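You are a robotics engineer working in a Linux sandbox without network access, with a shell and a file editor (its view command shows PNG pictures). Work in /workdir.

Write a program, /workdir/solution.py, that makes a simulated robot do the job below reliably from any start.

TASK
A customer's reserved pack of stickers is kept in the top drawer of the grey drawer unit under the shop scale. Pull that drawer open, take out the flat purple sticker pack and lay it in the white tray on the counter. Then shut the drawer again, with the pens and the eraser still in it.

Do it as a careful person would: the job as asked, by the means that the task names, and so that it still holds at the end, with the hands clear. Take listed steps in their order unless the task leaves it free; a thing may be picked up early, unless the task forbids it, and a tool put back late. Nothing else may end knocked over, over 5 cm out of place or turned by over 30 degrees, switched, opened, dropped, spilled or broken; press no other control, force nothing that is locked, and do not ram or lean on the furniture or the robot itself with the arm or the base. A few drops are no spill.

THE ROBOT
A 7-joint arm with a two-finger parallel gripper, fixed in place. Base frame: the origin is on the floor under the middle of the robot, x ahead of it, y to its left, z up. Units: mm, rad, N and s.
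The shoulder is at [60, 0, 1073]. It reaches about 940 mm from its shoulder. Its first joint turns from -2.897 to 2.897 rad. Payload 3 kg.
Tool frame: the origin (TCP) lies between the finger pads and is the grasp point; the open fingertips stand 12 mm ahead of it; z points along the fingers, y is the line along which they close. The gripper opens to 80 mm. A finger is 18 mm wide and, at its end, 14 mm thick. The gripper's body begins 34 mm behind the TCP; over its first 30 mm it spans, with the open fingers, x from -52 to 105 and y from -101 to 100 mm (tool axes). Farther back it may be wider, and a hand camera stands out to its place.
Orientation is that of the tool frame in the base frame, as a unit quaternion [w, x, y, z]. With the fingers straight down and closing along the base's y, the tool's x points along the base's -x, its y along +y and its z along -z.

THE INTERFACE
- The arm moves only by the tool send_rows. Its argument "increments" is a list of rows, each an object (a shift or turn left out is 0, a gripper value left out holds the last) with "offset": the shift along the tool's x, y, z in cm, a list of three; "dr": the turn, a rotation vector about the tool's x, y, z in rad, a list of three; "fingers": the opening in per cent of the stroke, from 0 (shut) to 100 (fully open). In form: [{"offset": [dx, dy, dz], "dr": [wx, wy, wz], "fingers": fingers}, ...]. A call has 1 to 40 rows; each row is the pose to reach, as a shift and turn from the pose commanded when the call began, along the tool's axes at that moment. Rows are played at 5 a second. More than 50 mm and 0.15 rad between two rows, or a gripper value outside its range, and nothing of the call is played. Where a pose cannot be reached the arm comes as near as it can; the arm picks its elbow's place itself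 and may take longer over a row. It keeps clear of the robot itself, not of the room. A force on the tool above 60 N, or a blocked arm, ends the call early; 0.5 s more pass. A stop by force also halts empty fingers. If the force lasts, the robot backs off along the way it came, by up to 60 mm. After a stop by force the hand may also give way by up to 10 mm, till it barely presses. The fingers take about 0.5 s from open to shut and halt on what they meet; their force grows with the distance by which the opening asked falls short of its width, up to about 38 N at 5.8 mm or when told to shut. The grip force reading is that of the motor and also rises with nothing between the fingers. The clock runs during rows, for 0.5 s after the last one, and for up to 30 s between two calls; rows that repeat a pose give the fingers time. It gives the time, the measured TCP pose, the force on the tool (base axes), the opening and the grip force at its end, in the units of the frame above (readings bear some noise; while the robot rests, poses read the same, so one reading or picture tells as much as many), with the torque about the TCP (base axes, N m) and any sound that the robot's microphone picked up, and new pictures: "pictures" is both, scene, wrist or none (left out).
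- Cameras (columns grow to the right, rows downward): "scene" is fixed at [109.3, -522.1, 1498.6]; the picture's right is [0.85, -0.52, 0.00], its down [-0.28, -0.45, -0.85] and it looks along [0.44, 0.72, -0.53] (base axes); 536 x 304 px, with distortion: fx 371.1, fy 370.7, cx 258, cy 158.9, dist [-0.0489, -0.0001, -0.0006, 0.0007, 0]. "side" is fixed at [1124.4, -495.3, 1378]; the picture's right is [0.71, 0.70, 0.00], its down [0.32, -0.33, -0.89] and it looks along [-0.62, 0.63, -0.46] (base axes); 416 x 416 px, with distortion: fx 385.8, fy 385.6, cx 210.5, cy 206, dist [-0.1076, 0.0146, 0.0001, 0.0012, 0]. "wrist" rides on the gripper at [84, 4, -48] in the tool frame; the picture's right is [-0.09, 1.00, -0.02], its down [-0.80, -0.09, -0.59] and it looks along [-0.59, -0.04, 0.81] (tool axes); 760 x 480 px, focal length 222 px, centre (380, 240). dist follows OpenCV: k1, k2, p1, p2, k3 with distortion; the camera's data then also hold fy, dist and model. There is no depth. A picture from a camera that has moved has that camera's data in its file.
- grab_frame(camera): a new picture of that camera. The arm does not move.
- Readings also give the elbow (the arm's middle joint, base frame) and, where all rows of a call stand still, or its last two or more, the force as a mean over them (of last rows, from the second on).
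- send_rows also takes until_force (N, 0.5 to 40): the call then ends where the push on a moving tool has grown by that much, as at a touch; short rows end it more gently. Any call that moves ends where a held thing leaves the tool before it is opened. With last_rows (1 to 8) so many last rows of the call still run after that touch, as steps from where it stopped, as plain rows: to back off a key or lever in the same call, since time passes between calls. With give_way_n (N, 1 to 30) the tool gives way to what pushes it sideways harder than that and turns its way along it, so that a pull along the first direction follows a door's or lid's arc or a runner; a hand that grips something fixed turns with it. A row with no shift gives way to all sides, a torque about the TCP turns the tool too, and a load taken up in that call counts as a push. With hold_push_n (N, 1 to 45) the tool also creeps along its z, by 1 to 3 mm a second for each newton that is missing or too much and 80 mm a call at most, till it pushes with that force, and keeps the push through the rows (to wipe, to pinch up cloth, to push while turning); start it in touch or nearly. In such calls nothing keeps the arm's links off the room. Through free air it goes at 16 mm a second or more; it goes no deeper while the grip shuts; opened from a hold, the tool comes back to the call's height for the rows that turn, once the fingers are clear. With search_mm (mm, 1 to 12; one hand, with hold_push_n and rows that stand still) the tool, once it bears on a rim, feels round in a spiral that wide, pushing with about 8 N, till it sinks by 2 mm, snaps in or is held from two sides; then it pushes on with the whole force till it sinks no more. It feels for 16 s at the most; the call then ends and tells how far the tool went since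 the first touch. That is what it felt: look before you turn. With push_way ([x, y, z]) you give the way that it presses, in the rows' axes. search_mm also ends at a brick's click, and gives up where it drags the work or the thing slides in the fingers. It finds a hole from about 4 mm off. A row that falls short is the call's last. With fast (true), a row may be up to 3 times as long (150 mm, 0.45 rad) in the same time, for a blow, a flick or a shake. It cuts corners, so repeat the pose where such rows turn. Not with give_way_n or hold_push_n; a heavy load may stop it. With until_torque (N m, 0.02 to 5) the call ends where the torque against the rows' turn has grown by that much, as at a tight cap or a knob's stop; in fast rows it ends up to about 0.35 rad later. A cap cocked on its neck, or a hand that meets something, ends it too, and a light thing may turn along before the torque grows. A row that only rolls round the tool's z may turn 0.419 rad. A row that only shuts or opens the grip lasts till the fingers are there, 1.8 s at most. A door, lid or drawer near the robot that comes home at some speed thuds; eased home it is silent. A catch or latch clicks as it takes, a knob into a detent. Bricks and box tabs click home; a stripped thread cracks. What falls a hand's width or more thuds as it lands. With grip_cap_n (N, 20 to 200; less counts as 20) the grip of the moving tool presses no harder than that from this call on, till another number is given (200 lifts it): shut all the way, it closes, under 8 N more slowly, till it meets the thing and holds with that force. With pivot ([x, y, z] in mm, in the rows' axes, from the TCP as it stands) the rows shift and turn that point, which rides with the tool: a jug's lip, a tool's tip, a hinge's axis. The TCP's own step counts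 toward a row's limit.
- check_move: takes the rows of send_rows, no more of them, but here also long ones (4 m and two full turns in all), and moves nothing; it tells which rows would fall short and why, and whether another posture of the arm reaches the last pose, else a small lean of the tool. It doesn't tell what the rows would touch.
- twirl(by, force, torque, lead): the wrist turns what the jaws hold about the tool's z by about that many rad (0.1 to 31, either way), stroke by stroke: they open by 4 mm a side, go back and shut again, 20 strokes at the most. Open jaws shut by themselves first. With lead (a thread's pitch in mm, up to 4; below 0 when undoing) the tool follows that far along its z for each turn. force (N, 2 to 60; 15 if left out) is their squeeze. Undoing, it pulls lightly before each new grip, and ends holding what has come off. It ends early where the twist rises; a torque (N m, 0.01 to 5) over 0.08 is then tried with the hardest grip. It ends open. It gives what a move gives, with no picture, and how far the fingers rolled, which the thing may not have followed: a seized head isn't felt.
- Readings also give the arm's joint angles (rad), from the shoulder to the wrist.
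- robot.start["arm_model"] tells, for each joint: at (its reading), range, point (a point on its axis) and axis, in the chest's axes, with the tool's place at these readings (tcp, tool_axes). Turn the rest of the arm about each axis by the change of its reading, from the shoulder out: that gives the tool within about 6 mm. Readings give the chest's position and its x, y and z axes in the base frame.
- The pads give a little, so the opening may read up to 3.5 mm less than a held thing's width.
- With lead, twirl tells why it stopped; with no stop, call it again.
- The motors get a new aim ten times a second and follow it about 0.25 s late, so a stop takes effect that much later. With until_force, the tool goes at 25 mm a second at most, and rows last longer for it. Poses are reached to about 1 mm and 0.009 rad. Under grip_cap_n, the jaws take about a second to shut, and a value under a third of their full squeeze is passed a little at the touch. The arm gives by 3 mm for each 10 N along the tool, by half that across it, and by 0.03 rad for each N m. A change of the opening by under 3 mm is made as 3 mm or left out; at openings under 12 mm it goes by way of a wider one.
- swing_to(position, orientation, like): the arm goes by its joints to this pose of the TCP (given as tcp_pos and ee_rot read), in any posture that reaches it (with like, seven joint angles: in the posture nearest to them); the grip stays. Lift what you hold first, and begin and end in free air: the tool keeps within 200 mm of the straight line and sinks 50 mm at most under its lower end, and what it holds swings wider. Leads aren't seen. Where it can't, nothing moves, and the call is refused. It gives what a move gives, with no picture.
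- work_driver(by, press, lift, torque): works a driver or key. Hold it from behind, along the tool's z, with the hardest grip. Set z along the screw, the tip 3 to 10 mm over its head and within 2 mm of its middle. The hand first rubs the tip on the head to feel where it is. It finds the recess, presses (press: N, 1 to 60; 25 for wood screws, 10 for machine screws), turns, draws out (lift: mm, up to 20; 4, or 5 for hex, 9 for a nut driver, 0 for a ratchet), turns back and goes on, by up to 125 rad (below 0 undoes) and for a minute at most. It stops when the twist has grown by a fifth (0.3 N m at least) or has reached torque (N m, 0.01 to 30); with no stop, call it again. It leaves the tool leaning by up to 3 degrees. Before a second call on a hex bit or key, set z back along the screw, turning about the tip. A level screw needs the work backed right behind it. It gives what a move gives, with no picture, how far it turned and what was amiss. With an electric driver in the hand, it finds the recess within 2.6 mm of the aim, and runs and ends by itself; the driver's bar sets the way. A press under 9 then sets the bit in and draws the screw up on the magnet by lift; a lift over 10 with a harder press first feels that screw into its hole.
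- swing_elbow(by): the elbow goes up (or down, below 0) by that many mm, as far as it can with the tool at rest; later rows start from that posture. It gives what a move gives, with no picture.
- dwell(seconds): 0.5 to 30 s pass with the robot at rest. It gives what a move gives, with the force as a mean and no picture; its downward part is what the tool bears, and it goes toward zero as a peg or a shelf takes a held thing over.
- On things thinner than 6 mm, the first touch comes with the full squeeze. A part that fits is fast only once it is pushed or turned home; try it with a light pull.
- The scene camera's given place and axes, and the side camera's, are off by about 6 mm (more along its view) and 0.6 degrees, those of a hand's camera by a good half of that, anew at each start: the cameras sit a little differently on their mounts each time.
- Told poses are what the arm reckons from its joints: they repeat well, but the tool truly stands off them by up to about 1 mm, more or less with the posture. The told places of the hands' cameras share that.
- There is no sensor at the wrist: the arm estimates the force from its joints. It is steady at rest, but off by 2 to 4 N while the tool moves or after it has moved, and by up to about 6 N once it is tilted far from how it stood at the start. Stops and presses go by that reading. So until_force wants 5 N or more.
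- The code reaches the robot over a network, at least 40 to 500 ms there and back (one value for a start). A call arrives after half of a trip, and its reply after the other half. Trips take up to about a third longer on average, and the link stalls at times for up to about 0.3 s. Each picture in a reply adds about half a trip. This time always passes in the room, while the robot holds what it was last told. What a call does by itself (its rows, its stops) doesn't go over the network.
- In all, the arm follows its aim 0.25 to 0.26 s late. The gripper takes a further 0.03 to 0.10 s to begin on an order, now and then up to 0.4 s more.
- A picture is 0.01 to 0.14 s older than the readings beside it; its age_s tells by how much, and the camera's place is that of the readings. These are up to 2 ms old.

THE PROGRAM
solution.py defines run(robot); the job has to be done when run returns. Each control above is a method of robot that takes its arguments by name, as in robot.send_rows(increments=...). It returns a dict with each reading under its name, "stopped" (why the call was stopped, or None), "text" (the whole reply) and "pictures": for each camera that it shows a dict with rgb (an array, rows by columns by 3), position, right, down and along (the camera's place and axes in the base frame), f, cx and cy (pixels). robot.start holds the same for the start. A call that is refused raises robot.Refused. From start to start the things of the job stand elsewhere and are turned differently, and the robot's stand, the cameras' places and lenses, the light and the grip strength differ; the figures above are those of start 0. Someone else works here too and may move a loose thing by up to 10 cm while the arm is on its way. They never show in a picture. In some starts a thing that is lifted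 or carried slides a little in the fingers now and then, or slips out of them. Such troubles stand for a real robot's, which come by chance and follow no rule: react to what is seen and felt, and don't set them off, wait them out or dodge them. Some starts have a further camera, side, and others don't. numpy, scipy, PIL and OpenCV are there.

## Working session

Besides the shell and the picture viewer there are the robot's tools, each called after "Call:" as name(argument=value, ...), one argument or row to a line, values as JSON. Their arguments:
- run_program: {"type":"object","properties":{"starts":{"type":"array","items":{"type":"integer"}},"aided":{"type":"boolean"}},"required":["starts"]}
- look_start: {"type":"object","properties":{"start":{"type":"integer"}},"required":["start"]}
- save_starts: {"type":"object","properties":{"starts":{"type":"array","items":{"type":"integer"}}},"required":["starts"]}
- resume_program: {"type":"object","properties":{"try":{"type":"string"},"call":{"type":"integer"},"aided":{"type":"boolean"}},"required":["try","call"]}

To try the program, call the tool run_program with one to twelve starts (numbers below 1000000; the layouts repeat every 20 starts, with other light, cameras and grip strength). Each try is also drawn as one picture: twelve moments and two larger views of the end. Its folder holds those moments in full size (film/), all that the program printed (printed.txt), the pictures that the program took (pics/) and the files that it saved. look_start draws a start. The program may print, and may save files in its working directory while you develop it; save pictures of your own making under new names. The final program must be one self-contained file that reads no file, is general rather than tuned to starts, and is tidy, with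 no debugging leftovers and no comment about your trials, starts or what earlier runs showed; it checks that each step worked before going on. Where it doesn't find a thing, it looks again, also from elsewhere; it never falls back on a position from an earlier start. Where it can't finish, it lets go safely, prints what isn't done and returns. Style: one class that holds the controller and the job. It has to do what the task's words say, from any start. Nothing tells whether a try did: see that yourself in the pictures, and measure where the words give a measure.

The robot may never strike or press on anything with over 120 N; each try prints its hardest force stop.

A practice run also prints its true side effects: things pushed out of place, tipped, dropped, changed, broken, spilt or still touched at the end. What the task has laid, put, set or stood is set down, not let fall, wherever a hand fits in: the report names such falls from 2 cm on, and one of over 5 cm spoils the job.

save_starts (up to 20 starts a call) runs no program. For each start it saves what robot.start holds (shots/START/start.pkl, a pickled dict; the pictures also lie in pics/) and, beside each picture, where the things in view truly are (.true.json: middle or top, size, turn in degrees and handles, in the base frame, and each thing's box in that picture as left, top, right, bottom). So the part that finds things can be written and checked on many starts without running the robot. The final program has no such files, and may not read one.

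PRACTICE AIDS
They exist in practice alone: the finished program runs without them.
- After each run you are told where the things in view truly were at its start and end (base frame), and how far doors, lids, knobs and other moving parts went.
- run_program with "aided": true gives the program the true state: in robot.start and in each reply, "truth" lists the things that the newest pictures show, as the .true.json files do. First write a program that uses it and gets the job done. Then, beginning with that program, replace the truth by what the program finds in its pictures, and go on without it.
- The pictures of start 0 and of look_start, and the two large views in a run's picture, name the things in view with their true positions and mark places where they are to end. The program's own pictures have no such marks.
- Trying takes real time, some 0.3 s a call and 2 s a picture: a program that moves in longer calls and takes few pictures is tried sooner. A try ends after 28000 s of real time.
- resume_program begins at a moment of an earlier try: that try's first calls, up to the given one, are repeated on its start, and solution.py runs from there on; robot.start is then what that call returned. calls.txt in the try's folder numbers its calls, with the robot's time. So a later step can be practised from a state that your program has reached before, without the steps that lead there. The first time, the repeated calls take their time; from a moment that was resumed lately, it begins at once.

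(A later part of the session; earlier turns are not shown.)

```bash
cd /workdir && sed -n 800,1200p core.py; cat dev.py; cat hook2.py; cat mk.sh
```

```text
            self.let_go()
            if held:
                return True
            self.recheck_drawer()
        raise RuntimeError(f"the fingers did not keep hold of the drawer's {part}")

    def align_unit(self, stroke):
        """Turn the unit frame to the way that the runners have led the hand."""
        if stroke @ self.axes[0] > 200:
            out = level(heading_of(stroke))
            self.axes = np.array([out, np.cross(UP, out), UP])

    def push_home(self):
        """Ease the held drawer against its stop, more firmly if it sticks short of it."""
        for force in (12, 22, 35):
            if self.shift_drawer(min(self.opening, 0) - 25, force) and self.opening < 10:
                return
        raise RuntimeError("the drawer did not go home")

    def open_drawer(self):
        self.slide_drawer("handle", self.free_travel())
        if self.opening < 170:
            raise RuntimeError("the drawer did not come out far enough")

    def open_further(self):
        """Draw the drawer out by its panel, where the handle comes too near the robot."""
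        goal = self.free_travel()
        return goal > self.opening + 15 and self.slide_drawer("panel", goal)

    def shut_drawer(self):
        for _ in range(3):
            if self.opening > 230 and self.plan_slide("handle", 0.0)[0] > 0:
                self.slide_drawer("panel", 200.0)
            self.slide_drawer("handle", 0.0)
            if self.recheck_drawer() and self.opening < 10:
                return
        raise RuntimeError("the drawer still stands open")

    # ------------------------------------------------------------------ the pack

    def has_pack(self):
        return abs(self.width - 2 * PACK_HALF[1] + 1) < 7

    def in_drawer(self, point):
        return self.to_unit(point)[2] < COUNTER_UNDER

    def tray_margin(self, spots):
        """How far packs at these spots keep inside the edge of the tray's floor."""
        corners = seen_from(self.tray, laid_out(spots, grid([-1, 1], [-1, 1]) * PACK_HALF))
        return (TRAY_FLOOR_HALF - np.abs(corners)).min(axis=(1, 2))

    def overhang(self, tcp, heading):
        """How far a hand reaches past the tray and the counter's edge, among the other goods."""
        tips = laid_out(np.c_[tcp, heading], np.array([[-self.lens[0] - 22, 0], [56, 0],
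                                                       [0, 101], [0, -101]]))
        past_tray = (np.abs(seen_from(self.tray, tips)) - TRAY_FLOOR_HALF - 8).max(axis=2)
        return np.minimum(past_tray, -70 - self.to_unit(tips)[..., 0]).max(axis=1).clip(0)

    def plan_placing(self, lead, tilt, twist):
        """Where in the tray to lay a pack whose middle is lead ahead of the TCP.

        Gives the TCP's spot, the hand's tilt and a cost, which is infinite out of reach.
        """
        places = laid_out(self.tray[None], grid(ticks(-105, 105, 15), ticks(-70, 70, 10)))[0]
        headings = self.tray[3] + np.arange(24) * np.pi / 12
        spots = np.c_[np.repeat(places, len(headings), axis=0), np.tile(headings, len(places))]
        margin = self.tray_margin(spots)
        spots, margin = spots[margin > 4], margin[margin > 4]
        heading = spots[:, 3]
        tcp = spots[:, :3] - lead * level(heading)
        cost = (60 * np.exp(-margin / 18) + 0.5 * self.overhang(tcp, heading)
                + 1.5 * np.abs(self.twist(tcp, heading) - twist))
        cost[self.to_unit(tcp)[:, 0] > COUNTER_EDGE - 8] = np.inf
        leans = np.minimum(tilt + ticks(-0.24, 0.24, 0.12), 0.24)
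        costs = np.array([np.where(self.within_reach(tcp, heading, lean, 45),
                                   cost + 300 * abs(lean - tilt), np.inf) for lean in leans])
        k, i = np.unravel_index(costs.argmin(), costs.shape)
        return np.r_[tcp[i], heading[i]], leans[k], costs[k, i]

    def plan_grasp(self, pack, shots=()):
        """The best grasp across the pack's thick part, as (TCP's spot, lead, tilt), or None."""
        along, flip, tilt = grid(ticks(-40, 20, 7.5), [0, np.pi], ticks(-0.36, 0.24, 0.12)).T
        heading = pack[3] + flip
        tcp = pack[:3] + np.outer(along, level(pack[3])) + UP * (FINGERTIP - PACK_THICK / 2 + 1)
        lead = -along * np.cos(flip)
        gap = np.minimum.reduce([self.hand_gap(tcp + UP * rise, downward(heading, tilt), self.opening)
                                 for rise in (0, 30, 60, 90)])
        cost = 0.004 * (along + 8) ** 2 + 25 * np.abs(tilt) + 60 * np.exp(-gap.clip(0) / 8)
        if not self.in_drawer(pack[:3]):
            cost += 0.5 * self.overhang(tcp, heading)
        for miss in self.misses:
            cost += 60 * np.exp(-length(tcp - miss) / 20)
        if shots:
            cost += 10 * length(downward(heading, tilt)[..., 0] - self.tool[:, 0])
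        for shot, side in itertools.product(shots, (-1, 1)):
            beds = laid_out(np.c_[tcp - 6 * UP, heading], grid(ticks(-14, 14, 4), side * ticks(38, 58, 4)))
            for layer in ("light", "red"):
                clutter = np.nan_to_num(np.ptp(self.sample(shot, layer, beds), axis=1))
                cost += 60 * np.clip(clutter - 0.15, 0, 0.4)
        cost[(gap < 5) | ~self.within_reach(tcp, heading, tilt, HOVER)] = np.inf
        best, best_cost = None, np.inf
        for i in np.argsort(cost):
            if cost[i] >= best_cost:
                break
            placing = self.plan_placing(lead[i], tilt[i], self.twist(tcp[i], heading[i]))[2]
            if cost[i] + placing < best_cost:
                best, best_cost = (np.r_[tcp[i], heading[i]], lead[i], tilt[i]), cost[i] + placing
        return best

    def hover_over(self, spot, tilt):
        """Bring the downward hand over a spot, clear of the drawer's walls."""
        tcp, tool = spot[:3] + HOVER * UP, downward(spot[3], tilt)
        if length(tcp - self.tcp) < 30 and length(rotvec(tool @ self.tool.T)) < 0.15:
            self.glide(tcp, tool, until_force=12)
        elif not self.travel(self.postures(tcp, tool)):
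            raise RuntimeError("the hand cannot get over the sticker pack")

    def lift_clear(self):
        """Lift the empty hand straight out of the drawer or the tray."""
        if self.in_drawer(self.tcp):
            self.glide(np.r_[self.tcp[:2], self.home[2] + COUNTER_TOP], until_force=15)
        else:
            self.glide(self.tcp + 35 * UP, step=10)
            self.rise_to(self.home[2] + COUNTER_TOP + HOVER + 25)

    def touch_down(self, tcp):
        """Sink gently past a place until something is met; gives how far above it that was."""
        for force in (5, 7):
            self.glide(tcp - 12 * UP, step=2.5, until_force=force)
            if self.tcp[2] < tcp[2] + 7:
                break
        return self.tcp[2] - tcp[2]

    def plan_nudge(self, pack):
        """How shut fingers slide the pack to the drawer's middle: (TCP's spot, tilt, stroke)."""
        stroke = (self.from_unit([(self.opening + BOX_FRONT) / 2, 0, 0]) - pack[:3]) * (1, 1, 0)
        stroke *= 45 / max(45, length(stroke))
        trials = grid(ticks(-52, 30, 14), [-16, 0, 16], np.arange(24) * np.pi / 12,
                      ticks(-0.6, 0.2, 0.2))
        along, across, heading, tilt = trials.T
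        tool = downward(heading, tilt)
        tcp = laid_out(pack[None], trials[:, :2])[0] - FINGERTIP * tool[..., 2]
        tcp[:, 2] += PACK_THICK / 2 + PAD_FACE * np.abs(np.sin(tilt))
        gap = np.minimum.reduce([self.hand_gap(tcp + shift, tool, self.opening)
                                 for shift in (0, 40 * UP, 80 * UP, stroke, stroke + 60 * UP)])
        cost = (0.2 * np.abs(along + 10) + 0.4 * np.abs(across) + 25 * np.abs(tilt)
                + 60 * np.exp(-gap.clip(0) / 10))
        cost[(gap < 6) | ~self.within_reach(tcp, heading, tilt, HOVER)] = np.inf
        i = cost.argmin()
        if np.isinf(cost[i]) or not self.in_drawer(pack[:3]) or length(stroke) < 15:
            raise RuntimeError("no grasp takes the sticker pack from where it lies to the tray")
        return np.r_[tcp[i], heading[i]], tilt[i], stroke

    def nudge(self, pack):
        """Slide a pack that the hand cannot straddle away from the walls."""
        spot, tilt, stroke = self.plan_nudge(pack)
        self.hover_over(spot, tilt)
        self.set_fingers(0)
        self.glide(spot[:3] + 20 * UP, until_force=8)
        if abs(self.touch_down(spot[:3])) < 7:
            self.glide(self.tcp + stroke, hold_push_n=7, push_way=(-UP @ self.tool).tolist())
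        self.lift_clear()
        self.set_fingers(80)

    def aim(self, pack):
        """Hover over the pack until two looks agree; gives its spot and the grasp, or None."""
        shots = []
        for tolerance in (0, 5, 10, 15, 15):
            grasp = self.plan_grasp(pack, shots)
            if grasp is None:
                deep = self.in_drawer(pack[:3]) and self.to_unit(pack[:3])[0] < 130
                if not (deep and self.open_further()):
                    self.nudge(pack)
                return None
            spot, lead, tilt = grasp
            self.hover_over(spot, tilt)
            before, shots = pack, [self.snap()]
            pack, score = self.pack_in(shots, around(before))
            if score < 0.55:
                self.decoys.append(before[:3])
                return None
            shift = pack[:3] - before[:3]
            if length(shift) < tolerance and np.cos(pack[3] - before[3]) > 0.997:
                return pack, (spot + np.r_[shift, 0], lead, tilt)
        return None

    def pick(self, pack):
        """Take the pack from where it was seen; gives (lead, tilt), or None to look again."""
        aimed = self.aim(pack)
        if aimed is None:
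            return None
        pack, (spot, lead, tilt) = aimed
        self.glide(spot[:3] + 30 * UP, downward(spot[3], tilt), until_force=8)
        seen, score = self.refine([self.snap()], PACK, [pack], (4, 4, 0, 0.04), least=0.4)[0]
        if score > 0.55 - 0.08 * len(self.misses) and length(seen[:3] - pack[:3]) < 12:
            if self.touch_down(spot[:3]) < 7 + 4 * len(self.misses):
                self.glide(self.tcp + 1.5 * UP)
                self.set_fingers(0, grip_cap_n=22)
                if self.has_pack():
                    self.holding = "pack"
                    return lead, tilt
                self.set_fingers(80)
        self.misses.append(spot[:3])
        self.lift_clear()
        return None

    def carry(self, places, heading, tilt):
        """Carry the pack through places while turning to a heading; tells if it is still held."""
        corners = np.array([self.tcp, *places])
        run = np.r_[0, np.cumsum(length(np.diff(corners, axis=0)) + 1e-6)]
        start, lean = self.attitude()
        bearings = np.unwrap(heading_of(corners - self.shoulder))
        turn = (bearings[-1] - bearings[0]
                + self.twist(corners[-1], heading) - self.twist(self.tcp, start))
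        count = int(max(run[-1] / 18, abs(turn) / 0.085)) + 2
        poses = [(np.array([np.interp(part * run[-1], run, axis) for axis in corners.T]),
                  downward(start + turn * part, lean + (tilt - lean) * part))
                 for part in (1 - np.cos(np.arange(1, count + 1) * np.pi / count)) / 2]
        stopped = self.follow(poses)
        if stopped:
            self.read(self.robot.dwell(seconds=0.5))
        if self.has_pack() and length(self.tcp - corners[-1]) > 12:
            raise RuntimeError("the arm was held up while carrying the sticker pack")
        return self.has_pack()

    def tray_below(self):
        """Look whether the tray's rim runs beside the held pack where it should."""
        spots = self.tray + grid([-6, 0, 6], [-6, 0, 6], [0], [0])
        return self.match([self.plan_view(self.snap())], RIM, spots, least=0.18).max() > 0.65

    def track_tray(self):
        """Find a shifted tray from low over it, rolling the hand to see past the held pack."""
        tcp, tool = self.tcp, self.tool
        views = []
        for roll in np.clip([-0.8, 0.8, 0.0], self.joint_low[6] + 0.1 - self.joints[6],
                            self.joint_high[6] - 0.1 - self.joints[6]):
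            self.glide(tcp + 25 * UP, rotation(-roll * UP) @ tool, until_force=15)
            views.append(self.plan_view(self.snap()))
        guesses = self.peaks(views, RIM, around(self.tray, 6), 3, least=0.25)
        spot, score = self.refine(views, RIM, guesses, (4, 4, 0, 0.03), least=0.25)[0]
        if score > 0.55:
            self.tray = spot

    def bring_over_tray(self, lead, tilt):
        """Carry the pack low over drawer and counter to the tray; tells if it is still held."""
        height = self.tray[2] + 42
        from_drawer = self.in_drawer(self.tcp)
        self.glide(np.r_[self.tcp[:2], height], step=12)
        if not self.has_pack():
            return False
        if self.tcp[2] < height - 8:
            raise RuntimeError("the sticker pack could not be lifted")
        twist = self.twist(self.tcp, self.attitude()[0])
        spot, lean, cost = self.plan_placing(lead, tilt, twist)
        if np.isinf(cost):
            raise RuntimeError("the tray is out of reach")
        places = [spot[:3]]
        if from_drawer:
            side = np.clip(self.to_unit(spot[:3])[1], 70 - BOX_HALF, BOX_HALF - 70)
            places[:0] = self.from_unit([[45, 0.5 * side, 0], [-22, 0.7 * side, 0], [-55, side, 0]])
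        return self.carry([np.r_[place[:2], height] for place in places], spot[3], lean)

    def place(self, lead, tilt):
        """Set the held pack down on the tray's floor; tells whether it got there."""
        floor = self.tray[2] - TRAY_RIM + FINGERTIP + 3
        if not self.bring_over_tray(lead, tilt):
            return False
        above = self.tcp
        if not self.tray_below() or self.touch_down(np.r_[above[:2], floor]) > 13:
            self.glide(above, step=12)
            if self.has_pack():
                self.track_tray()
            if self.bring_over_tray(lead, tilt):
                self.touch_down(np.r_[self.tcp[:2], floor])
        return self.has_pack()

    def pack_in_tray(self):
        """Look whether the pack lies wholly on the tray's floor."""
        for aside in (0.0, -0.15, 0.15):
            shots = self.look_down(self.tray[:3], 300, aside)
            if self.refit_tray(shots, self.tray):
                pack, score = self.pack_in(shots, around(self.tray - (0, 0, TRAY_RIM / 2, 0)))
                if score > 0.5:
                    return self.tray_margin(pack[None])[0] > -3
        return False

    def move_pack(self):
        """Get the pack into the tray, taking it up again until it has been set down there."""
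        for _ in range(25):
            pack = self.find_pack()
            if pack is None:
                if self.open_further():
                    continue
                raise RuntimeError("the sticker pack was not found")
            grip = self.pick(pack)
            if grip is not None:
                set_down = self.place(*grip)
                self.let_go()
                if set_down and self.pack_in_tray():
                    return
        raise RuntimeError("the sticker pack kept getting away")

    # ------------------------------------------------------------------ the job

    def survey(self):
        self.set_fingers(80)
        self.find_tray(self.find_unit())

    def attempt(self, step, what):
        """Run a step; where it fails, let go and say so."""
        try:
            step()
            return True
        except (RuntimeError, self.robot.Refused) as trouble:
            print(f"Not done: {what} ({trouble}).")
            if self.holding == "pack" and self.has_pack():
                self.glide(np.r_[self.tcp[:2], self.home[2] + BOX_FLOOR], until_force=6)
            self.let_go()
            return False

    def run(self):
        if self.attempt(self.survey, "the whole job"):
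            if self.attempt(self.open_drawer, "opening the drawer and moving the sticker pack"):
                self.attempt(self.move_pack, "laying the sticker pack in the tray")
            self.attempt(self.shut_drawer, "shutting the drawer")


def run(robot):
    StickerJob(robot).run()


# ---------------- development logging (not part of the final program)
import pickle as _pickle, time as _time, traceback as _tb
np.set_printoptions(precision=2, suppress=True, linewidth=220)
_LOG = []
_SHOTS = []
def _log(*a): _LOG.append(" ".join(str(x) for x in a))
def _short(x):
    if isinstance(x, np.ndarray): return str(x) if x.size <= 9 and x.ndim == 1 else "arr%s" % (x.shape,)
    if isinstance(x, dict): return "shot"
    if isinstance(x, (list, tuple)): return "[" + ",".join(_short(y) for y in x[:4]) + "]"
    if isinstance(x, (float, np.floating)): return "%.2f" % x
    return str(x)[:40]
class _Proxy:
    def __init__(s, r):
        s.r = r; s.start = r.start; s.Refused = r.Refused; s.n = 0; s.truth = {}; s.depth = 0; s.keep(r.start); s.stack = []
    def keep(s, rep):
        for t in rep.get("truth") or []: s.truth.setdefault(t["name"], {}).update(t)
    def __getattr__(s, name):
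        f = getattr(s.r, name)
        def g(**k):
            s.n += 1
            o = {a: b for a, b in k.items() if a not in ("increments", "position", "orientation", "like", "camera")}
            try: rep = f(**k)
            except s.Refused as e:
                _log("  " * s.depth + "#%d" % s.n, name, "REFUSED", str(e)[:300]); raise
            s.keep(rep)
            if "tcp_pos" in rep:
                j = s.job; p = np.array(rep["tcp_pos"]); q = np.array(rep["joint angles"])
                snd = [l for l in rep["text"].split("\n") if "sound" in l.lower() or "heard" in l.lower()]
                _log("  " * s.depth + "#%d" % s.n, name, len(k.get("increments", [])) or "", o or "", "t=%.0f" % rep["clock"],
                     "u" if j.home is not None else "b", (j.to_unit(p) if j.home is not None else p).round(1), "w", rep["width"], "F", rep["wrist_force"], "q", q,
                     "dq %.2f" % np.abs(q - k["like"]).max() if "like" in k else "", "STOP " + str(rep["stopped"])[:200] if rep["stopped"] else "", *snd)
            return rep
        return g
def _wrap(name):
    f = getattr(StickerJob, name)
    def g(self, *a, **k):
        r = self.robot; at = len(_LOG); _log("  " * r.depth + name + "(" + ",".join(_short(x) for x in a) + ")"); r.depth += 1; r.stack.append(name); t = _time.process_time()
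        try: res = f(self, *a, **k)
        finally: r.depth -= 1; r.stack.pop()
        if name == "refine": _LOG[at] = "  " * r.depth + "search " + a[1][0] + " " + " ".join("%.2f" % x[1] for x in res[:3]) + (" moved %s" % seen_from(a[2][0], res[0][0][:3]).round(1) if len(a[2]) == 1 else ""); return res
        if name == "route": _LOG[at] = "  " * r.depth + "route %s" % (res and len(res)); return res
        txt = " -> " + _short(res) + " (%.1fs)" % (_time.process_time() - t) + _check(self, name, res)
        if len(_LOG) == at + 1: _LOG[at] += txt
        else: _log("  " * r.depth + name + txt)
        return res
    setattr(StickerJob, name, g)
def _check(j, name, res):
    T = j.robot.truth; o = ""
    if name in ("update_opening", "place_unit", "slide_drawer", "shift_drawer"): o += " opening %.1f" % j.opening
    try:
        if name in ("place_unit", "update_opening"):
            D = T["top supply unit drawer"]; h = np.array(D["handles"][0]); a = (h - D["centre"]) * (1, 1, 0); a /= length(a)
            o += " TRUE now %.1f home %s yaw %.1f" % (D["now"], j.to_unit(h - a * D["now"]).round(1), np.degrees(j.axes[1] @ a))
        if name == "pack_in" and res[0] is not None:
            res = res[0]; o += " u%s" % j.to_unit(res[:3]).round()
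            P = T["sticker pack"]; o += " ERR %s dz %.0f yaw %.1f" % (seen_from(np.r_[P["centre"], np.radians(P["yaw"] + 90)], res[:3]).round(1), res[2] - P["centre"][2], (np.degrees(res[3]) - P["yaw"] + 90) % 360 - 180)
        if name == "refit_tray" and res or name == "track_tray":
            P = T["weighing tray"]; o += " ERR %s yaw %.1f" % ((j.tray[:2] - P["top"][:2]).round(1), (np.degrees(j.tray[3]) - P["yaw"] + 90) % 180 - 90)
    except KeyError: pass
    return o
for _n in ("look look_down top_handle place_unit find_unit update_opening tray_in refit_tray find_tray pack_in find_pack plan_slide take_hold shift_drawer let_go "
           "recheck_drawer slide_drawer push_home open_further shut_drawer plan_grasp nudge pick carry place track_tray route refine aim pack_in_tray").split():
    if hasattr(StickerJob, _n): _wrap(_n)
_snap = StickerJob.snap
def _snap2(self):
    import copy
    s = _snap(self); r = self.robot
    c = {k: s[k] for k in ("position", "right", "down", "along", "f", "cx", "cy")}
    c.update(png=cv2.imencode(".png", s["rgb"])[1], p=self.tcp, R=self.tool, width=self.width, holding=self.holding, truth=copy.deepcopy(r.truth), tag="/".join(r.stack), n=r.n, q=self.joints,
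             state=copy.deepcopy({k: getattr(self, k) for k in ("home", "axes", "opening", "tray", "lens")}))
    _SHOTS.append(c)
    _log("  " * r.depth + "#%d snap %d" % (r.n, len(_SHOTS) - 1), "lens", self.lens, "tray %.2f" % self.match([self.plan_view(s)], RIM, self.tray + grid([-6, 0, 6], [-6, 0, 6], [0], [0]), least=0.18).max() if self.holding == "pack" else "")
    return s
StickerJob.snap = _snap2
def run(robot):
    r = _Proxy(robot); j = r.job = StickerJob(r)
    try:
        HOOK(j)
        j.run()
    except Exception:
        _log(_tb.format_exc()); print(_tb.format_exc()[-700:])
    open("log.txt", "w").write("\n".join(_LOG) + "\n")
    _pickle.dump((robot.start, _SHOTS), open("shots.pkl", "wb"))
def HOOK(j): pass
def HOOK(j):
    rng = np.random.default_rng(int(abs(j.robot.start["pictures"]["wrist"]["rgb"].astype(int).sum())))
    follow = j.follow; left = [3]
    def f(poses, width=None, **k):
        if j.robot.stack and j.robot.stack[-1] == "carry" and left[0] and width is None:
            left[0] -= 1
            P = j.to_unit(np.array([p for p, _ in poses]))
            if P[0, 0] > 0 and left[0]: n = np.abs(P[:, 0] - rng.uniform(-50, 110)).argmin()
            else: n = int(len(poses) * rng.uniform(0.35, 0.85))
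            stopped = follow(poses[:n + 1])
            _log("HOOK drop", j.to_unit(j.tcp).round())
            follow([(j.tcp, j.tool)] * 3, 80)
            return True
        return follow(poses, width, **k)
    j.follow = f
#!/bin/sh
cat core.py dev.py $1 > solution.py
```

```bash
cd /workdir && cat ev.py lg.sh; python ev.py '014*'; ls runs | tail -30
```

```text
# one compact event line per run
import sys,re,glob
def dirs(p): return sorted(glob.glob('runs/'+p),key=lambda d:(d.split('_')[0],int(d.split('start')[1])))
for d in dirs(sys.argv[1]):
    o=[]
    for l in open(d+'/log.txt'):
        l=l.strip()
        m=re.match(r'pack_in.* -> \[.*,(-?[\d.]+)\] \(',l)
        if m:
            u=re.search(r' u\[(.*?)\]',l);o.append('p'+m[1][-3:]+('@'+','.join(x.rstrip('.') for x in u[1].split()) if u and o and o[-1][0] in 'FV' and float(m[1])>0.55 else ''))
        elif l.startswith('find_pack('):o.append('F')
        elif l.startswith('aim('):o.append('A')
        elif l.startswith('pack_in_tray('):o.append('V')
        elif l.startswith('search purple') and 'moved' in l:o.append('low'+re.sub(r'\s+',' ',l[14:]).replace(' moved ',''))
        elif l.startswith('search glint'):o.append('g'+l.split()[2][1:])
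        elif "'grip_cap_n': 22" in l:o.append('w'+re.search(r' w (\S+)',l)[1])
        elif l.startswith('pick ->'):o.append(l.split()[2])
        elif 'left the tool' in l:o.append('SLIP'+re.sub(r'\s+',' ',re.search(r' u (\[.*?\])',l)[1]))
        elif ' snap ' in l and ' tray ' in l:o.append('t'+l.split()[-1])
        elif re.match(r'(track_tray|nudge|open_further)\(',l):o.append(l.split('(')[0].upper())
        elif l.startswith('take_hold -> False'):o.append('MISSHOLD')
        elif 'REFUSED' in l:o.append('REFUSED')
        elif l.startswith('route None'):o.append('noroute')
        elif l.startswith('recheck_drawer -> False'):o.append('NOHANDLE')
        elif l.startswith('refit_tray -> False'):o.append('notray')
        elif l.startswith('push_home ->'):o.append('home')
        elif l.startswith('HOOK'):o.append(l)
        elif 'STOP' in l and 'as much as was asked' not in l:o.append('STOP:'+l.split('STOP')[1][:70])
        if re.search('heard',l,re.I):o.append('<'+l.split('heard:')[-1].strip()+'>')
    print(d[5:],' '.join(o),open(d+'/printed.txt').read().strip()[-200:])
#!/bin/sh
# lg.sh dir from to
sed -n "/$2/,/$3/p" runs/$1/log.txt | grep -v -e 'route' -e 'look(' -e 'look ->' -e 'look_down ->' -e swing_to -e 'pack_in(' -e 'refit_tray(' | sed -e 's/ q \[[^]]*\]//' -e 's/: the force on the tool changed.*/ force/' -e 's/lens \[[^]]*\]//' -e 's/send_rows/rows/' -e 's/([0-9.]*s)//' -e 's/  */ /g' | cut -c1-${4:-190}
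014_start26 g.73 g.95 F p.86@291,110,-29 A p.96 p.96 low0.92[0.1 0.5] w58.8 [-20.00,-0.36] HOOK drop [  22. -104.  164.] F p.00@100,23,-29 A p.00 p.00 low0.92[1.9 0.6] w58.8 [-20.00,-0.24] HOOK drop [ 96. -18. 162.] <thud> F p.00@78,-3,-29 A OPEN_FURTHER NUDGE None F p.00@123,-2,-29 A p.00 p.00 low0.91[1.5 1.9] w59.1 [-20.00,-0.24] HOOK drop [ -76. -263.  165.] F p.25 p.99 A p.00 p.00 low0.95[-0.9 -0.9] w58.8 [5.00,0.12] t0.75 V p.99@-97,-387,112 MISSHOLD <click> home 
014_start28 g.75 g.93 F p.88@185,-73,-29 A p.94 p.94 low0.87[-2. 0.3] w58.7 [2.50,0.00] HOOK drop [ -32. -140.  164.] F p.68@-114,-200,-29 A OPEN_FURTHER NUDGE <click> home Not done: laying the sticker pack in the tray (no grasp takes the sticker pack from where it lies to the tray).
014_start50 g.86 g.89 F p.89@131,-118,-29 A p.94 p.95 low0.88[-0.2 -0.8] w58.8 [5.00,0.00] HOOK drop [ -37. -151.  163.] F p.56@-133,-137,-29 p.75 A p.91 p.92 low0.85[-0.4 0.1] w58.8 [5.00,0.00] HOOK drop [-119. -464.  162.] F p.26 p.89 A p.86 p.87 low0.79[-0.7 0.5] w58.9 [5.00,0.00] HOOK drop [-125. -493.  164.] F p.25 p.90 A p.87 p.87 low0.78[-0.4 0.8] w58.8 [5.00,0.12] t1.00 V p.92@-144,-493,113 <click> home 
014_start53 g.35 g.85 F p.85@162,-30,-29 A p.93 p.92 low0.88[-0.2 -1.2] w58.9 [-17.50,0.00] HOOK drop [ -36. -147.  163.] F p.30 p.83 A p.91 p.90 low0.84[0.7 0.9] w58.9 [-32.50,0.00] HOOK drop [ -86. -217.  165.] F p.21 p.75 A p.88 p.82 low0.87[ 0.5 -1. ] w60.8 [-40.00,0.00] F p.21 p.78 A p.90 p.90 low0.85[0.3 0.5] w60.8 [12.50,0.00] HOOK drop [ -84. -306.  164.] F p.21 p.80 A p.89 p.89 low0.85[-0.4 1. ] w59.7 [-10.00,0.00] t0.03 TRACK_TRAY t0.03 t0.05 t0.07 g.58 F p.21 p.86 A p.90 p.91 low0.80[ 1.1 -0.1] w58.9 [20.00,0.00] t0.60 TRACK_TRAY t0.72 t0.29 t0.65 g.00 V p.85@-126,-494,113 <click> home 
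014_start55 REFUSED REFUSED REFUSED REFUSED g.68 g.85 F p.90@202,-56,-29 A p.95 p.95 low0.90[-0.4 0.3] w58.8 [-17.50,0.00] HOOK drop [ 51. -89. 161.] <thud> F p.93@67,-77,-29 A OPEN_FURTHER NUDGE None F p.89@98,-46,-29 A p.91 p.90 low0.92[-1.7 0.1] None F p.91@100,-48,-29 A p.90 p.87 low0.93[0.5 0. ] None F p.91@101,-47,-29 A p.89 p.89 low0.91[-0.3 -0.5] None F p.89@98,-46,-29 A p.91 p.90 low0.93[-1.2 -0.3] w0.0 None F p.92@100,-48,-29 A p.89 p.88 low0.92[-0.1 0.5] w0.0 None F p.91@100,-48,-29 A p.90 p.91 low0.92[-1.8 -0. ] w0.0 None F p.88@98,-46,-29 A p.91 p.89 low0.91[-0.4 -0.1] w0.0 None F p.92@101,-48,-29 A p.90 p.90 low0.92[-1.4 -0.2] w0.0 None F p.91@100,-48,-29 A p.90 p.89 low0.92[ 0.4 -1. ] w0.0 None F p.88@98,-47,-29 A p.90 p.90 low0.92[-1.5 0.1] w0.0 None F p.91@100,-48,-29 A p.90 p.85 low0.92[-0.2 -0.3] w0.0 None F p.91@100,-48,-29 A p.89 p.89 low0.91[-0.1 -0.2] w0.0 None F p.91@100,-48,-29 A p.90 p.90 low0.93[-2. -0.1] w58.8 [-20.00,0.00] HOOK drop [ 66. -70. 162.] <thud> F p.93@61,-87,-29 A OPEN_FURTHER NUDGE None F p.92@93,-57,-29 A p.89 p.82 low0.91[ 0.8 -0.9] w58.8 [-20.00,-0.36] SLIP[ 98.7 -40.5 34.7] F p.91@96,-53,-29 A p.89 p.88 low0.92[0.5 0. ] w58.8 [2.50,-0.36] HOOK drop [ -97. -386.  162.] F p.21 p.89 A p.85 p.83 low0.30[-15.9 5.4] None F p.21 p.92 A p.90 p.90 low0.88[ 0.2 -0.7] w58.8 [-10.00,0.00] t1.00 V p.86@-115,-438,112 <click> home 
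014_start59 g.37 g.87 F p.77@252,89,-29 A p.94 p.94 low0.82[-1.9 1.1] w58.9 [-17.50,0.00] HOOK drop [  -3. -117.  161.] F p.98@102,-60,-29 A p.93 p.93 low0.73[13.3 -0.6] None F p.98@101,-59,-29 A p.94 p.92 low0.73[-2.3 -1.8] w58.9 [-40.00,0.00] HOOK drop [ 79. -66. 161.] <thud> F p.87@-10,-161,-29 A OPEN_FURTHER NUDGE <click> home Not done: laying the sticker pack in the tray (no grasp takes the sticker pack from where it lies to the tray).
014_start63 g.66 g.88 F p.91@225,-131,-29 A p.84 p.84 low0.45[8.2 0.5] None F p.91@224,-132,-29 A p.85 p.86 low0.62[-13.3 0.6] None F p.93@225,-132,-29 A p.84 p.84 low0.68[4.2 1.4] w58.8 [40.00,-0.36] HOOK drop [ -19. -124.  159.] F p.91@50,-190,-29 A OPEN_FURTHER NUDGE <click> home Not done: laying the sticker pack in the tray (no grasp takes the sticker pack from where it lies to the tray).
014_start64 g.61 g.90 F p.72@209,-93,-29 A p.89 p.88 low0.81[-0.1 0.5] w58.8 [-25.00,-0.24] HOOK drop [ -27. -135.  163.] F p.43 p.91 A p.88 p.88 low0.06[-17.8 12.8] None F p.22 p.74 A p.86 p.87 low0.73[2.1 1.6] w52.8 [20.00,0.24] SLIP[-71.4 -19.6 152.6] F p.21 p.85 A p.87 p.87 low0.73[ 1.6 -0.8] w49.6 None F p.22 p.76 A p.88 p.86 low0.76[1. 0.7] None F p.21 p.77 A p.86 p.86 low0.77[-0.8 1.5] None F p.21 p.75 A p.87 p.86 low0.74[0.9 1.3] None F p.22 p.76 A p.86 p.87 low0.77[0.1 1.3] w0.0 None F p.21 p.73 A p.85 p.86 low0.77[0.1 1.4] w0.0 None F p.22 p.77 A p.86 p.87 low0.78[0.1 1.1] w0.0 None F p.22 p.74 A p.87 p.86 low0.78[0.6 1.7] w0.0 None F p.22 p.77 A p.86 p.87 low0.78[-0.5 0.6] w0.0 None F p.22 p.76 A p.86 p.87 low0.76[1. 1.2] w0.6 None F p.22 p.75 A p.85 p.86 low0.78[-0.2 1.4] w0.0 None F p.22 p.74 A p.86 p.88 low0.78[0.5 0.8] w0.0 None F p.23 p.75 A p.85 p.87 low0.75[1.3 0.4] w0.0 None F p.20 p.75 A p.85 p.86 low0.78[1.3 1.1] w0.0 None F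 p.22 p.78 A p.86 p.87 low0.79[-0.3 1. ] w0.4 None F p.21 p.75 A p.86 p.86 low0.78[0.7 2. ] w0.0 None F p.22 p.75 A p.85 p.87 low0.78[-1.4 0.8] w0.4 None F p.22 p.75 A p.84 p.85 low0.77[1.3 0.4] w0.0 None F p.23 p.76 A p.86 p.87 low0.74[0.4 1.1] w0.0 None F p.21 p.77 A p.86 p.87 low0.78[-0.3 1.2] w0.0 None F p.22 p.77 A p.86 p.87 low0.78[1.1 0.8] w0.0 None F p.23 p.78 A p.84 p.86 low0.76[0.7 1.3] w0.0 None <click> home Not done: laying the sticker pack in the tray (the sticker pack kept getting away).
011_start28
011_start29
011_start30
011_start31
011_start32
012_start30
012_start33
012_start34
012_start35
012_start49
013_start36
013_start37
013_start38
013_start39
013_start40
013_start41
013_start42
013_start43
013_start44
013_start45
013_start46
013_start48
014_start26
014_start28
014_start50
014_start53
014_start55
014_start59
014_start63
014_start64
```

```bash
cd /workdir && cut -c1-210 runs/014_start26/log.txt | grep -v "route\|swing_to\|look(" | sed -n 25,260p | cut -c1-170 | head -200
```

```text
  tray_in([shot,shot,shot,shot])
    search light 1.00 1.00
    search light 1.00 0.69
    search light 1.00 1.00
    search light 0.57 0.43
  tray_in -> [[395.72 778.1  915.72   0.72],[398.36 779.3  915.72   0.72],[396.69 781.61 915.72   0.72],[855.71 391.04 915.72   0.82]] (0.8s)
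  look_down([395.72 778.1  915.72],320)
      #15 snap 6 lens [ 85.43   1.29 -48.33] 
    look -> [shot] (0.1s)
  look_down -> [shot] (0.1s)
  refit_tray([shot],[395.72 778.1  915.72   0.72])
    search light 1.00 1.00 1.00
  refit_tray -> True (0.2s) ERR [ 0.  -5.8] yaw 0.3
find_tray -> None (1.1s)
slide_drawer(handle,445.00)
  plan_slide(handle,445.00) -> [445.00,[[663.74 368.33 793.24],arr(3, 3)],arr(21, 7)] (0.7s)
  take_hold(handle,[[663.74 368.33 793.24],arr(3, 3)],arr(21, 7))
    #16 send_rows 3  t=20 u [  17.3 -371.2  415.2] w 50.1 F [0.5, -0.2, -1.5] q [ 1.06  0.29  0.12  1.4  -0.04  1.22  0.02]  
    #20 send_rows 9 {'until_force': 10} t=29 u [-1.1 51.7 -0.3] w 50.1 F [1.0, 1.1, 1.5] q [ 0.45  0.8   0.04  1.87  2.69  0.89 -1.39]  
    #21 send_rows 3 {'grip_cap_n': 200, 'give_way_n': 4} t=30 u [-1.3 51.3  0.9] w 11.7 F [0.7, 1.1, 4.7] q [ 0.45  0.8   0.04  1.88  2.69  0.89 -1.39]  
  take_hold -> True (0.8s)
  shift_drawer(445.00,40)
    #22 send_rows 30 {'until_force': 40, 'give_way_n': 8} t=37 u [146.4  51.7  -0.7] w 11.7 F [-0.7, 2.0, 6.1] q [ 0.34  0.59 -0.01  2.36  2.61  1.16 -1.47]  
    #23 send_rows 30 {'until_force': 40, 'give_way_n': 8} t=44 u [296.4  52.   -0.6] w 11.7 F [0.5, 2.4, 1.8] q [ 0.2   0.48 -0.14  2.71  2.38  1.41 -1.55]  
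    #24 send_rows 30 {'until_force': 40, 'give_way_n': 8} t=50 u [442.8  52.4  -0.6] w 11.7 F [0.2, 2.4, 1.6] q [ 0.    0.5  -0.41  2.88  1.93  1.58 -1.69]  
  shift_drawer -> False (0.0s) opening 444.1
  let_go()
    #25 send_rows 3  t=52 u [443.8  51.7  -0.5] w 49.8 F [2.0, 1.8, 2.2] q [ 0.    0.5  -0.41  2.88  1.93  1.58 -1.69]  
    #26 send_rows 5  t=53 u [486.6  51.7   9.7] w 49.8 F [1.6, 1.6, 4.2] q [-0.06  0.48 -0.53  2.91  1.75  1.59 -1.71]  
    #27 send_rows 3  t=55 u [486.8  51.6   9.7] w 79.8 F [1.6, 0.8, 3.6] q [-0.06  0.48 -0.53  2.91  1.75  1.59 -1.71]  
  let_go -> None (0.0s)
slide_drawer -> True (1.6s) opening 444.1
find_pack()
  look_down([498.63 262.03 759.08],380,0.00)
      #31 snap 7 lens [ 85.45   1.23 -48.35] 
    look -> [shot] (0.9s)
  look_down -> [shot] (0.9s)
  update_opening([shot],60) -> False (0.0s) opening 444.1 TRUE now 444.4 home [-1.6 -1.9 -1.1] yaw -0.2
  pack_in([shot],arr(36432, 4),[])
    search purple 0.86 0.86 0.46
  pack_in -> [[511.71 111.36 766.08   1.38],0.86] (0.3s) u[291. 110. -29.] ERR [-1.7  0. ] dz 1 yaw -1.8
find_pack -> [511.71 111.36 766.08   1.38] (1.2s)
pick([511.71 111.36 766.08   1.38])
  aim([511.71 111.36 766.08   1.38])
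    plan_grasp([511.71 111.36 766.08   1.38],[]) -> [[515.46 131.   772.08   1.38],-20.00,-0.36] (0.0s)
    #33 snap 8 lens [ 85.47   1.16 -48.36] 
    pack_in([shot],arr(17496, 4))
      search purple 0.96 0.96 0.72
    pack_in -> [[514.9  112.43 766.08   1.39],0.96] (0.3s) u[288. 112. -29.] ERR [-0.1 -3. ] dz 1 yaw -1.5
    plan_grasp([514.9  112.43 766.08   1.39],[shot]) -> [[518.53 132.1  772.08   1.39],-20.00,-0.36] (0.0s)
    #34 send_rows 1 {'until_force': 12} t=65 u [271.4 101.4 106.5] w 79.8 F [-1.1, -0.4, -1.3] q [ 0.35  0.16  0.02  2.33 -0.4   0.89 -0.73]  
    #35 snap 9 lens [ 85.48   1.16 -48.37] 
    pack_in([shot],arr(17496, 4))
      search purple 0.96 0.96 0.59
    pack_in -> [[514.53 111.91 766.08   1.39],0.96] (0.3s) u[289. 112. -29.] ERR [-0.7 -2.7] dz 1 yaw -1.4
  aim -> [[514.53 111.91 766.08   1.39],[[518.16 131.57 772.08   1.39],-20.00,-0.36]] (0.8s)
  #36 send_rows 20 {'until_force': 8} t=70 u [271.  102.3   7.3] w 79.8 F [0.5, 0.4, -0.4] q [ 0.35  0.39 -0.01  2.31 -0.49  0.69 -0.62]  
  #37 snap 10 lens [ 85.47   1.16 -48.36] 
  search purple 0.92 moved [0.1 0.5]
  #38 send_rows 17 {'until_force': 5} t=74 u [271.6 102.  -22.4] w 79.8 F [-0.2, -1.5, -0.4] q [ 0.36  0.47 -0.02  2.29 -0.52  0.64 -0.58]  STOP stopped in row 14: the fo
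  #39 send_rows 1  t=76 u [271.1 101.4 -21.3] w 79.8 F [-0.7, -0.1, -0.4] q [ 0.36  0.47 -0.02  2.29 -0.52  0.64 -0.58]  
  #40 send_rows 3 {'grip_cap_n': 22} t=77 u [271.2 101.4 -21. ] w 58.8 F [-1.0, -0.6, -0.7] q [ 0.36  0.47 -0.02  2.29 -0.52  0.64 -0.58]  
pick -> [-20.00,-0.36] (0.8s)
place(-20.00,-0.36)
  #41 send_rows 16  t=81 u [271.5 101.1 162.9] w 58.8 F [0.2, 0.0, -2.4] q [ 0.33  0.05  0.04  2.3  -0.36  1.02 -0.78]  
  carry([[526.75 428.24 957.72],[544.66 502.17 957.72],[526.47 562.78 957.72],[372.41 775.54 957.72]],3.86,-0.36)
    #42 send_rows 19  t=85 u [  22.4 -103.6  163.6] w 58.8 F [-0.6, 0.3, -1.0] q [ 0.57  0.44  0.3   1.8  -0.6   0.96 -1.32]  
HOOK drop [  22. -104.  164.]
    #43 send_rows 3  t=86 u [  23.8 -102.9  163. ] w 79.8 F [-0.6, 0.1, 0.7] q [ 0.57  0.44  0.3   1.8  -0.6   0.96 -1.32]  
    #44 dwell  {'seconds': 0.5} t=88 u [  23.8 -102.9  163. ] w 79.8 F [-0.6, 0.1, 0.6] q [ 0.57  0.44  0.3   1.8  -0.6   0.96 -1.32]  
  carry -> False (0.0s)
place -> False (0.0s)
let_go()
  #45 send_rows 3  t=89 u [  23.8 -102.9  163. ] w 79.8 F [-0.6, 0.1, 0.6] q [ 0.57  0.44  0.3   1.8  -0.6   0.96 -1.32]  
  #46 send_rows 4  t=90 u [  23.5 -103.1  198.3] w 79.8 F [0.2, -0.5, 0.6] q [ 0.56  0.39  0.32  1.78 -0.57  1.02 -1.36]  
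  #47 send_rows 4  t=92 u [  23.5 -102.9  257.9] w 79.8 F [-1.3, -0.4, -0.3] q [ 0.56  0.33  0.34  1.71 -0.52  1.13 -1.42]  
let_go -> None (0.0s)
find_pack()
  look_down([498.63 262.03 759.08],380,0.00)
      #49 snap 11 lens [ 85.45   1.16 -48.35] 
    look -> [shot] (0.1s)
  look_down -> [shot] (0.1s)
  update_opening([shot],60) -> False (0.0s) opening 444.1 TRUE now 444.1 home [-2.  -2.5 -1.1] yaw 0.0
  pack_in([shot],arr(36432, 4),[])
    search purple 1.00 1.00 0.64
  pack_in -> [[574.71 311.77 766.08   2.82],1.00] (0.3s) u[100.  23. -29.] ERR [ 3.  -0.3] dz 1 yaw 179.6
find_pack -> [574.71 311.77 766.08   2.82] (0.4s)
pick([574.71 311.77 766.08   2.82])
  aim([574.71 311.77 766.08   2.82])
    plan_grasp([574.71 311.77 766.08   2.82],[]) -> [[555.73 318.09 772.08   2.82],-20.00,-0.24] (0.0s)
    #51 snap 12 lens [ 85.47   1.16 -48.36] 
    pack_in([shot],arr(17496, 4))
      search purple 1.00 0.65 0.48
    pack_in -> [[571.04 315.07 766.08   2.82],1.00] (0.3s) u[100.  19. -29.] ERR [-1.6  1.7] dz 1 yaw 179.3
    plan_grasp([571.04 315.07 766.08   2.82],[shot]) -> [[552.1  321.49 772.08   2.82],-20.00,-0.24] (0.0s)
    #52 send_rows 1 {'until_force': 12} t=99 u [107.5   0.2 108.1] w 79.8 F [0.7, -0.3, -0.8] q [ 0.6   0.3   0.    2.17 -0.38  0.55 -1.91]  
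    #53 snap 13 lens [ 85.45   1.16 -48.37] 
    pack_in([shot],arr(17496, 4))
      search purple 1.00 1.00 0.45
    pack_in -> [[571.09 314.7  766.08   2.83],1.00] (0.3s) u[100.  19. -29.] ERR [-1.4  1.3] dz 1 yaw -179.9
  aim -> [[571.09 314.7  766.08   2.83],[[552.14 321.12 772.08   2.82],-20.00,-0.24]] (0.8s)
  #54 send_rows 21 {'until_force': 8} t=105 u [108.4   0.4   6.3] w 79.8 F [0.2, 0.3, 0.7] q [ 0.62  0.53 -0.04  2.14 -0.48  0.36 -1.79]  
  #55 snap 14 lens [ 85.47   1.16 -48.38] 
  search purple 0.92 moved [1.9 0.6]
  #56 send_rows 17 {'until_force': 5} t=108 u [107.7   0.4 -22.8] w 79.8 F [-0.6, 0.7, 0.9] q [ 0.63  0.61 -0.06  2.12 -0.5   0.31 -1.76]  STOP stopped in row 15: the for
  #57 send_rows 1  t=109 u [107.9   0.2 -21.5] w 79.8 F [0.5, 0.8, 0.1] q [ 0.63  0.6  -0.06  2.12 -0.5   0.32 -1.76]  
  #58 send_rows 3 {'grip_cap_n': 22} t=111 u [107.8   0.2 -21.5] w 58.8 F [0.4, 0.7, 0.1] q [ 0.63  0.6  -0.06  2.12 -0.5   0.32 -1.76]  
pick -> [-20.00,-0.24] (0.8s)
place(-20.00,-0.24)
  #59 send_rows 16  t=114 u [108.9   0.7 162.7] w 58.8 F [-1.5, -0.1, -0.8] q [ 0.53  0.2   0.08  2.16 -0.34  0.67 -1.96]  
  carry([[526.75 428.24 957.72],[544.66 502.17 957.72],[526.47 562.78 957.72],[385.6  760.5  957.72]],3.86,-0.24)
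    #60 send_rows 4  t=116 u [ 95.5 -18.2 162.3] w 58.8 F [-0.7, 0.6, -0.3] q [ 0.55  0.23  0.1   2.13 -0.34  0.68 -1.96]  
HOOK drop [ 96. -18. 162.]
    #61 send_rows 3  t=117 u [ 95.5 -18.2 162.2] w 79.8 F [-0.7, 0.6, 0.1] q [ 0.55  0.23  0.1   2.13 -0.34  0.68 -1.96]   heard: thud
    #62 dwell  {'seconds': 0.5} t=118 u [ 95.5 -18.2 162.2] w 79.8 F [-0.7, 0.6, 0.0] q [ 0.55  0.23  0.1   2.13 -0.34  0.68 -1.96]  
  carry -> False (0.0s)
place -> False (0.0s)
let_go()
  #63 send_rows 3  t=119 u [ 95.5 -18.2 162.2] w 79.8 F [-0.7, 0.6, 0.1] q [ 0.55  0.23  0.1   2.13 -0.34  0.68 -1.96]  
  #64 send_rows 4  t=121 u [ 95.2 -18.4 197.3] w 79.8 F [0.5, 0.1, -0.2] q [ 0.54  0.17  0.11  2.1  -0.31  0.75 -2.  ]  
  #65 send_rows 4  t=122 u [ 95.6 -18.  259.6] w 79.8 F [-0.9, 0.0, -0.2] q [ 0.53  0.09  0.13  2.04 -0.26  0.89 -2.05]  
let_go -> None (0.0s)
find_pack()
  look_down([498.63 262.03 759.08],380,0.00)
      #67 snap 15 lens [ 85.45   1.16 -48.37] 
    look -> [shot] (0.1s)
  look_down -> [shot] (0.1s)
  update_opening([shot],60) -> False (0.0s) opening 444.1 TRUE now 443.2 home [-1.8 -3.1 -1.1] yaw 0.0
  pack_in([shot],arr(36432, 4),[])
    search purple 1.00 1.00 0.67
  pack_in -> [[569.34 345.66 766.08   2.83],1.00] (0.3s) u[ 78.  -3. -29.] ERR [ 1.7 -0.9] dz 1 yaw 179.0
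find_pack -> [569.34 345.66 766.08   2.83] (0.4s)
pick([569.34 345.66 766.08   2.83])
  aim([569.34 345.66 766.08   2.83])
    plan_grasp([569.34 345.66 766.08   2.83],[]) -> None (0.0s)
    open_further() -> False (0.0s)
    nudge([569.34 345.66 766.08   2.83])
      #69 send_rows 3  t=130 u [ 79.3  -5.8 120.1] w 0.0 F [0.2, 0.3, 1.8] q [ 0.58  0.39  0.02  1.97 -0.01  0.79 -0.18]  
      #70 send_rows 23 {'until_force': 8} t=135 u [78.2 -5.4  9.7] w 0.0 F [-1.5, 1.1, -0.6] q [ 0.57  0.6   0.03  1.96 -0.02  0.59 -0.17]  
      #71 send_rows 13 {'until_force': 5} t=138 u [ 79.1  -5.  -10.8] w 0.0 F [-1.0, 0.7, 0.3] q [ 0.57  0.64  0.03  1.95 -0.03  0.55 -0.17]  STOP stopped in row 11: the 
      #72 send_rows 9 {'hold_push_n': 7, 'push_way': [-0.0018471392331173672, -0.0007656432102640169, 0.999998000931566]} t=140 u [122.3  -4.  -11. ] w 0.0 F [0.9, 2.6, 6
      #73 send_rows 23 {'until_force': 15} t=146 u [124.7  -4.4 100.4] w 0.0 F [-0.8, -0.7, -1.3] q [ 0.53  0.31  0.04  2.14 -0.02  0.69 -0.2 ]  
      #74 send_rows 3  t=147 u [124.7  -4.4 100.3] w 79.8 F [-1.0, -0.9, -1.4] q [ 0.53  0.31  0.04  2.14 -0.02  0.69 -0.2 ]  
    nudge -> None (0.6s)
  aim -> None (0.7s)
pick -> None (0.7s)
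find_pack()
  look_down([498.63 262.03 759.08],380,0.00)
      #76 snap 16 lens [ 85.43   1.16 -48.36] 
    look -> [shot] (0.1s)
  look_down -> [shot] (0.1s)
  update_opening([shot],60) -> False (0.0s) opening 444.1 TRUE now 475.0 home [-1.7 -2.8 -1.1] yaw 0.0
  pack_in([shot],arr(36432, 4),[])
    search purple 1.00 1.00 0.51
  pack_in -> [[540.28 310.94 766.08   2.84],1.00] (0.3s) u[123.  -2. -29.] ERR [ 2.8 -1.3] dz 1 yaw 179.9
find_pack -> [540.28 310.94 766.08   2.84] (0.4s)
pick([540.28 310.94 766.08   2.84])
  aim([540.28 310.94 766.08   2.84])
    plan_grasp([540.28 310.94 766.08   2.84],[]) -> [[521.17 316.83 772.08   2.84],-20.00,-0.24] (0.2s)
    #78 snap 17 lens [ 85.45   1.23 -48.37] 
    pack_in([shot],arr(17496, 4))
      search purple 1.00 1.00 0.65
    pack_in -> [[537.67 314.89 766.08   2.83],1.00] (0.3s) u[122.  -6. -29.] ERR [-0.9  1.7] dz 1 yaw 179.2
    plan_grasp([537.67 314.89 766.08   2.83],[shot]) -> [[518.63 321.01 772.08   2.83],-20.00,-0.24] (0.1s)
    #79 send_rows 1 {'until_force': 12} t=154 u [130.  -24.  107.2] w 79.8 F [0.9, 0.3, 0.2] q [ 0.57  0.24  0.05  2.27 -0.43  0.52 -1.85]  
    #80 snap 18 lens [ 85.47   1.29 -48.38] 
    pack_in([shot],arr(17496, 4))
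      search purple 1.00 1.00 0.52
    pack_in -> [[537.12 315.29 766.08   2.83],1.00] (0.3s) u[122.  -7. -29.] ERR [-1.5  1.9] dz 1 yaw 179.1
  aim -> [[537.12 315.29 766.08   2.83],[[518.08 321.41 772.08   2.83],-20.00,-0.24]] (1.0s)
  #81 send_rows 21 {'until_force': 8} t=160 u [130.  -25.5   7.4] w 79.8 F [-0.9, -0.1, 0.2] q [ 0.65  0.48 -0.05  2.23 -0.54  0.33 -1.72]  
  #82 snap 19 lens [ 85.45   1.29 -48.38] 
  search purple 0.91 moved [1.5 1.9]
  #83 send_rows 17 {'until_force': 5} t=163 u [130.2 -25.6 -23. ] w 79.8 F [-0.7, 1.2, -0.4] q [ 0.67  0.56 -0.07  2.21 -0.58  0.28 -1.67]  STOP stopped in row 14: the fo
  #84 send_rows 1  t=164 u [130.  -25.7 -22. ] w 79.8 F [-0.6, 1.2, -1.6] q [ 0.67  0.56 -0.07  2.21 -0.58  0.28 -1.67]  
  #85 send_rows 3 {'grip_cap_n': 22} t=165 u [130.  -25.7 -22.2] w 59.1 F [-0.5, 1.1, -1.4] q [ 0.67  0.56 -0.07  2.21 -0.58  0.28 -1.67]  
pick -> [-20.00,-0.24] (1.1s)
place(-20.00,-0.24)
  #86 send_rows 16  t=169 u [131.2 -25.6 163. ] w 59.1 F [-1.1, 0.0, -0.2] q [ 0.55  0.13  0.09  2.26 -0.35  0.65 -1.92]  
  carry([[526.75 428.24 957.72],[544.66 502.17 957.72],[526.47 562.78 957.72],[385.6  760.5  957.72]],3.86,-0.24)
    #87 send_rows 18  t=174 u [ -75.7 -263.5  164.6] w 59.1 F [-1.0, 0.1, -1.2] q [ 0.79  0.69  0.29  1.43 -0.41  0.88 -2.29]  
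HOOK drop [ -76. -263.  165.]
    #88 send_rows 3  t=176 u [ -76.  -264.8  163.5] w 80.1 F [0.8, -0.3, 0.8] q [ 0.79  0.69  0.29  1.42 -0.41  0.88 -2.29]  
    #89 dwell  {'seconds': 0.5} t=177 u [ -76.  -264.9  163.6] w 80.1 F [0.7, -0.1, 0.8] q [ 0.79  0.69  0.29  1.42 -0.41  0.88 -2.29]  
  carry -> False (0.0s)
place -> False (0.0s)
let_go()
  #90 send_rows 3  t=179 u [ -76.  -264.9  163.6] w 80.1 F [0.7, 0.0, 0.8] q [ 0.79  0.69  0.29  1.42 -0.41  0.88 -2.29]  
  #91 send_rows 4  t=180 u [ -75.9 -264.4  199. ] w 80.1 F [-1.8, -0.8, -0.6] q [ 0.79  0.66  0.3   1.4  -0.39  0.95 -2.31]  
  #92 send_rows 4  t=181 u [ -56.3 -262.4  258.5] w 80.1 F [-0.3, 0.4, 0.0] q [ 0.76  0.54  0.34  1.44 -0.36  1.02 -2.33]  
let_go -> None (0.0s)
find_pack()
  look_down([498.63 262.03 759.08],380,0.00)
      #94 snap 20 lens [ 85.47   1.29 -48.39] 
    look -> [shot] (0.1s)
  look_down -> [shot] (0.1s)
  update_opening([shot],60) -> False (0.0s) opening 444.1 TRUE now 474.6 home [-1.3 -4.1 -1.1] yaw 0.2
  pack_in([shot],arr(36432, 4),[])
    search purple 0.25 0.25 0.24
  pack_in -> [[462.9  213.48 766.08   2.54],0.25] (0.3s) u[248.   6. -29.] ERR [-199.4 -383.8] dz -139 yaw 123.6
```

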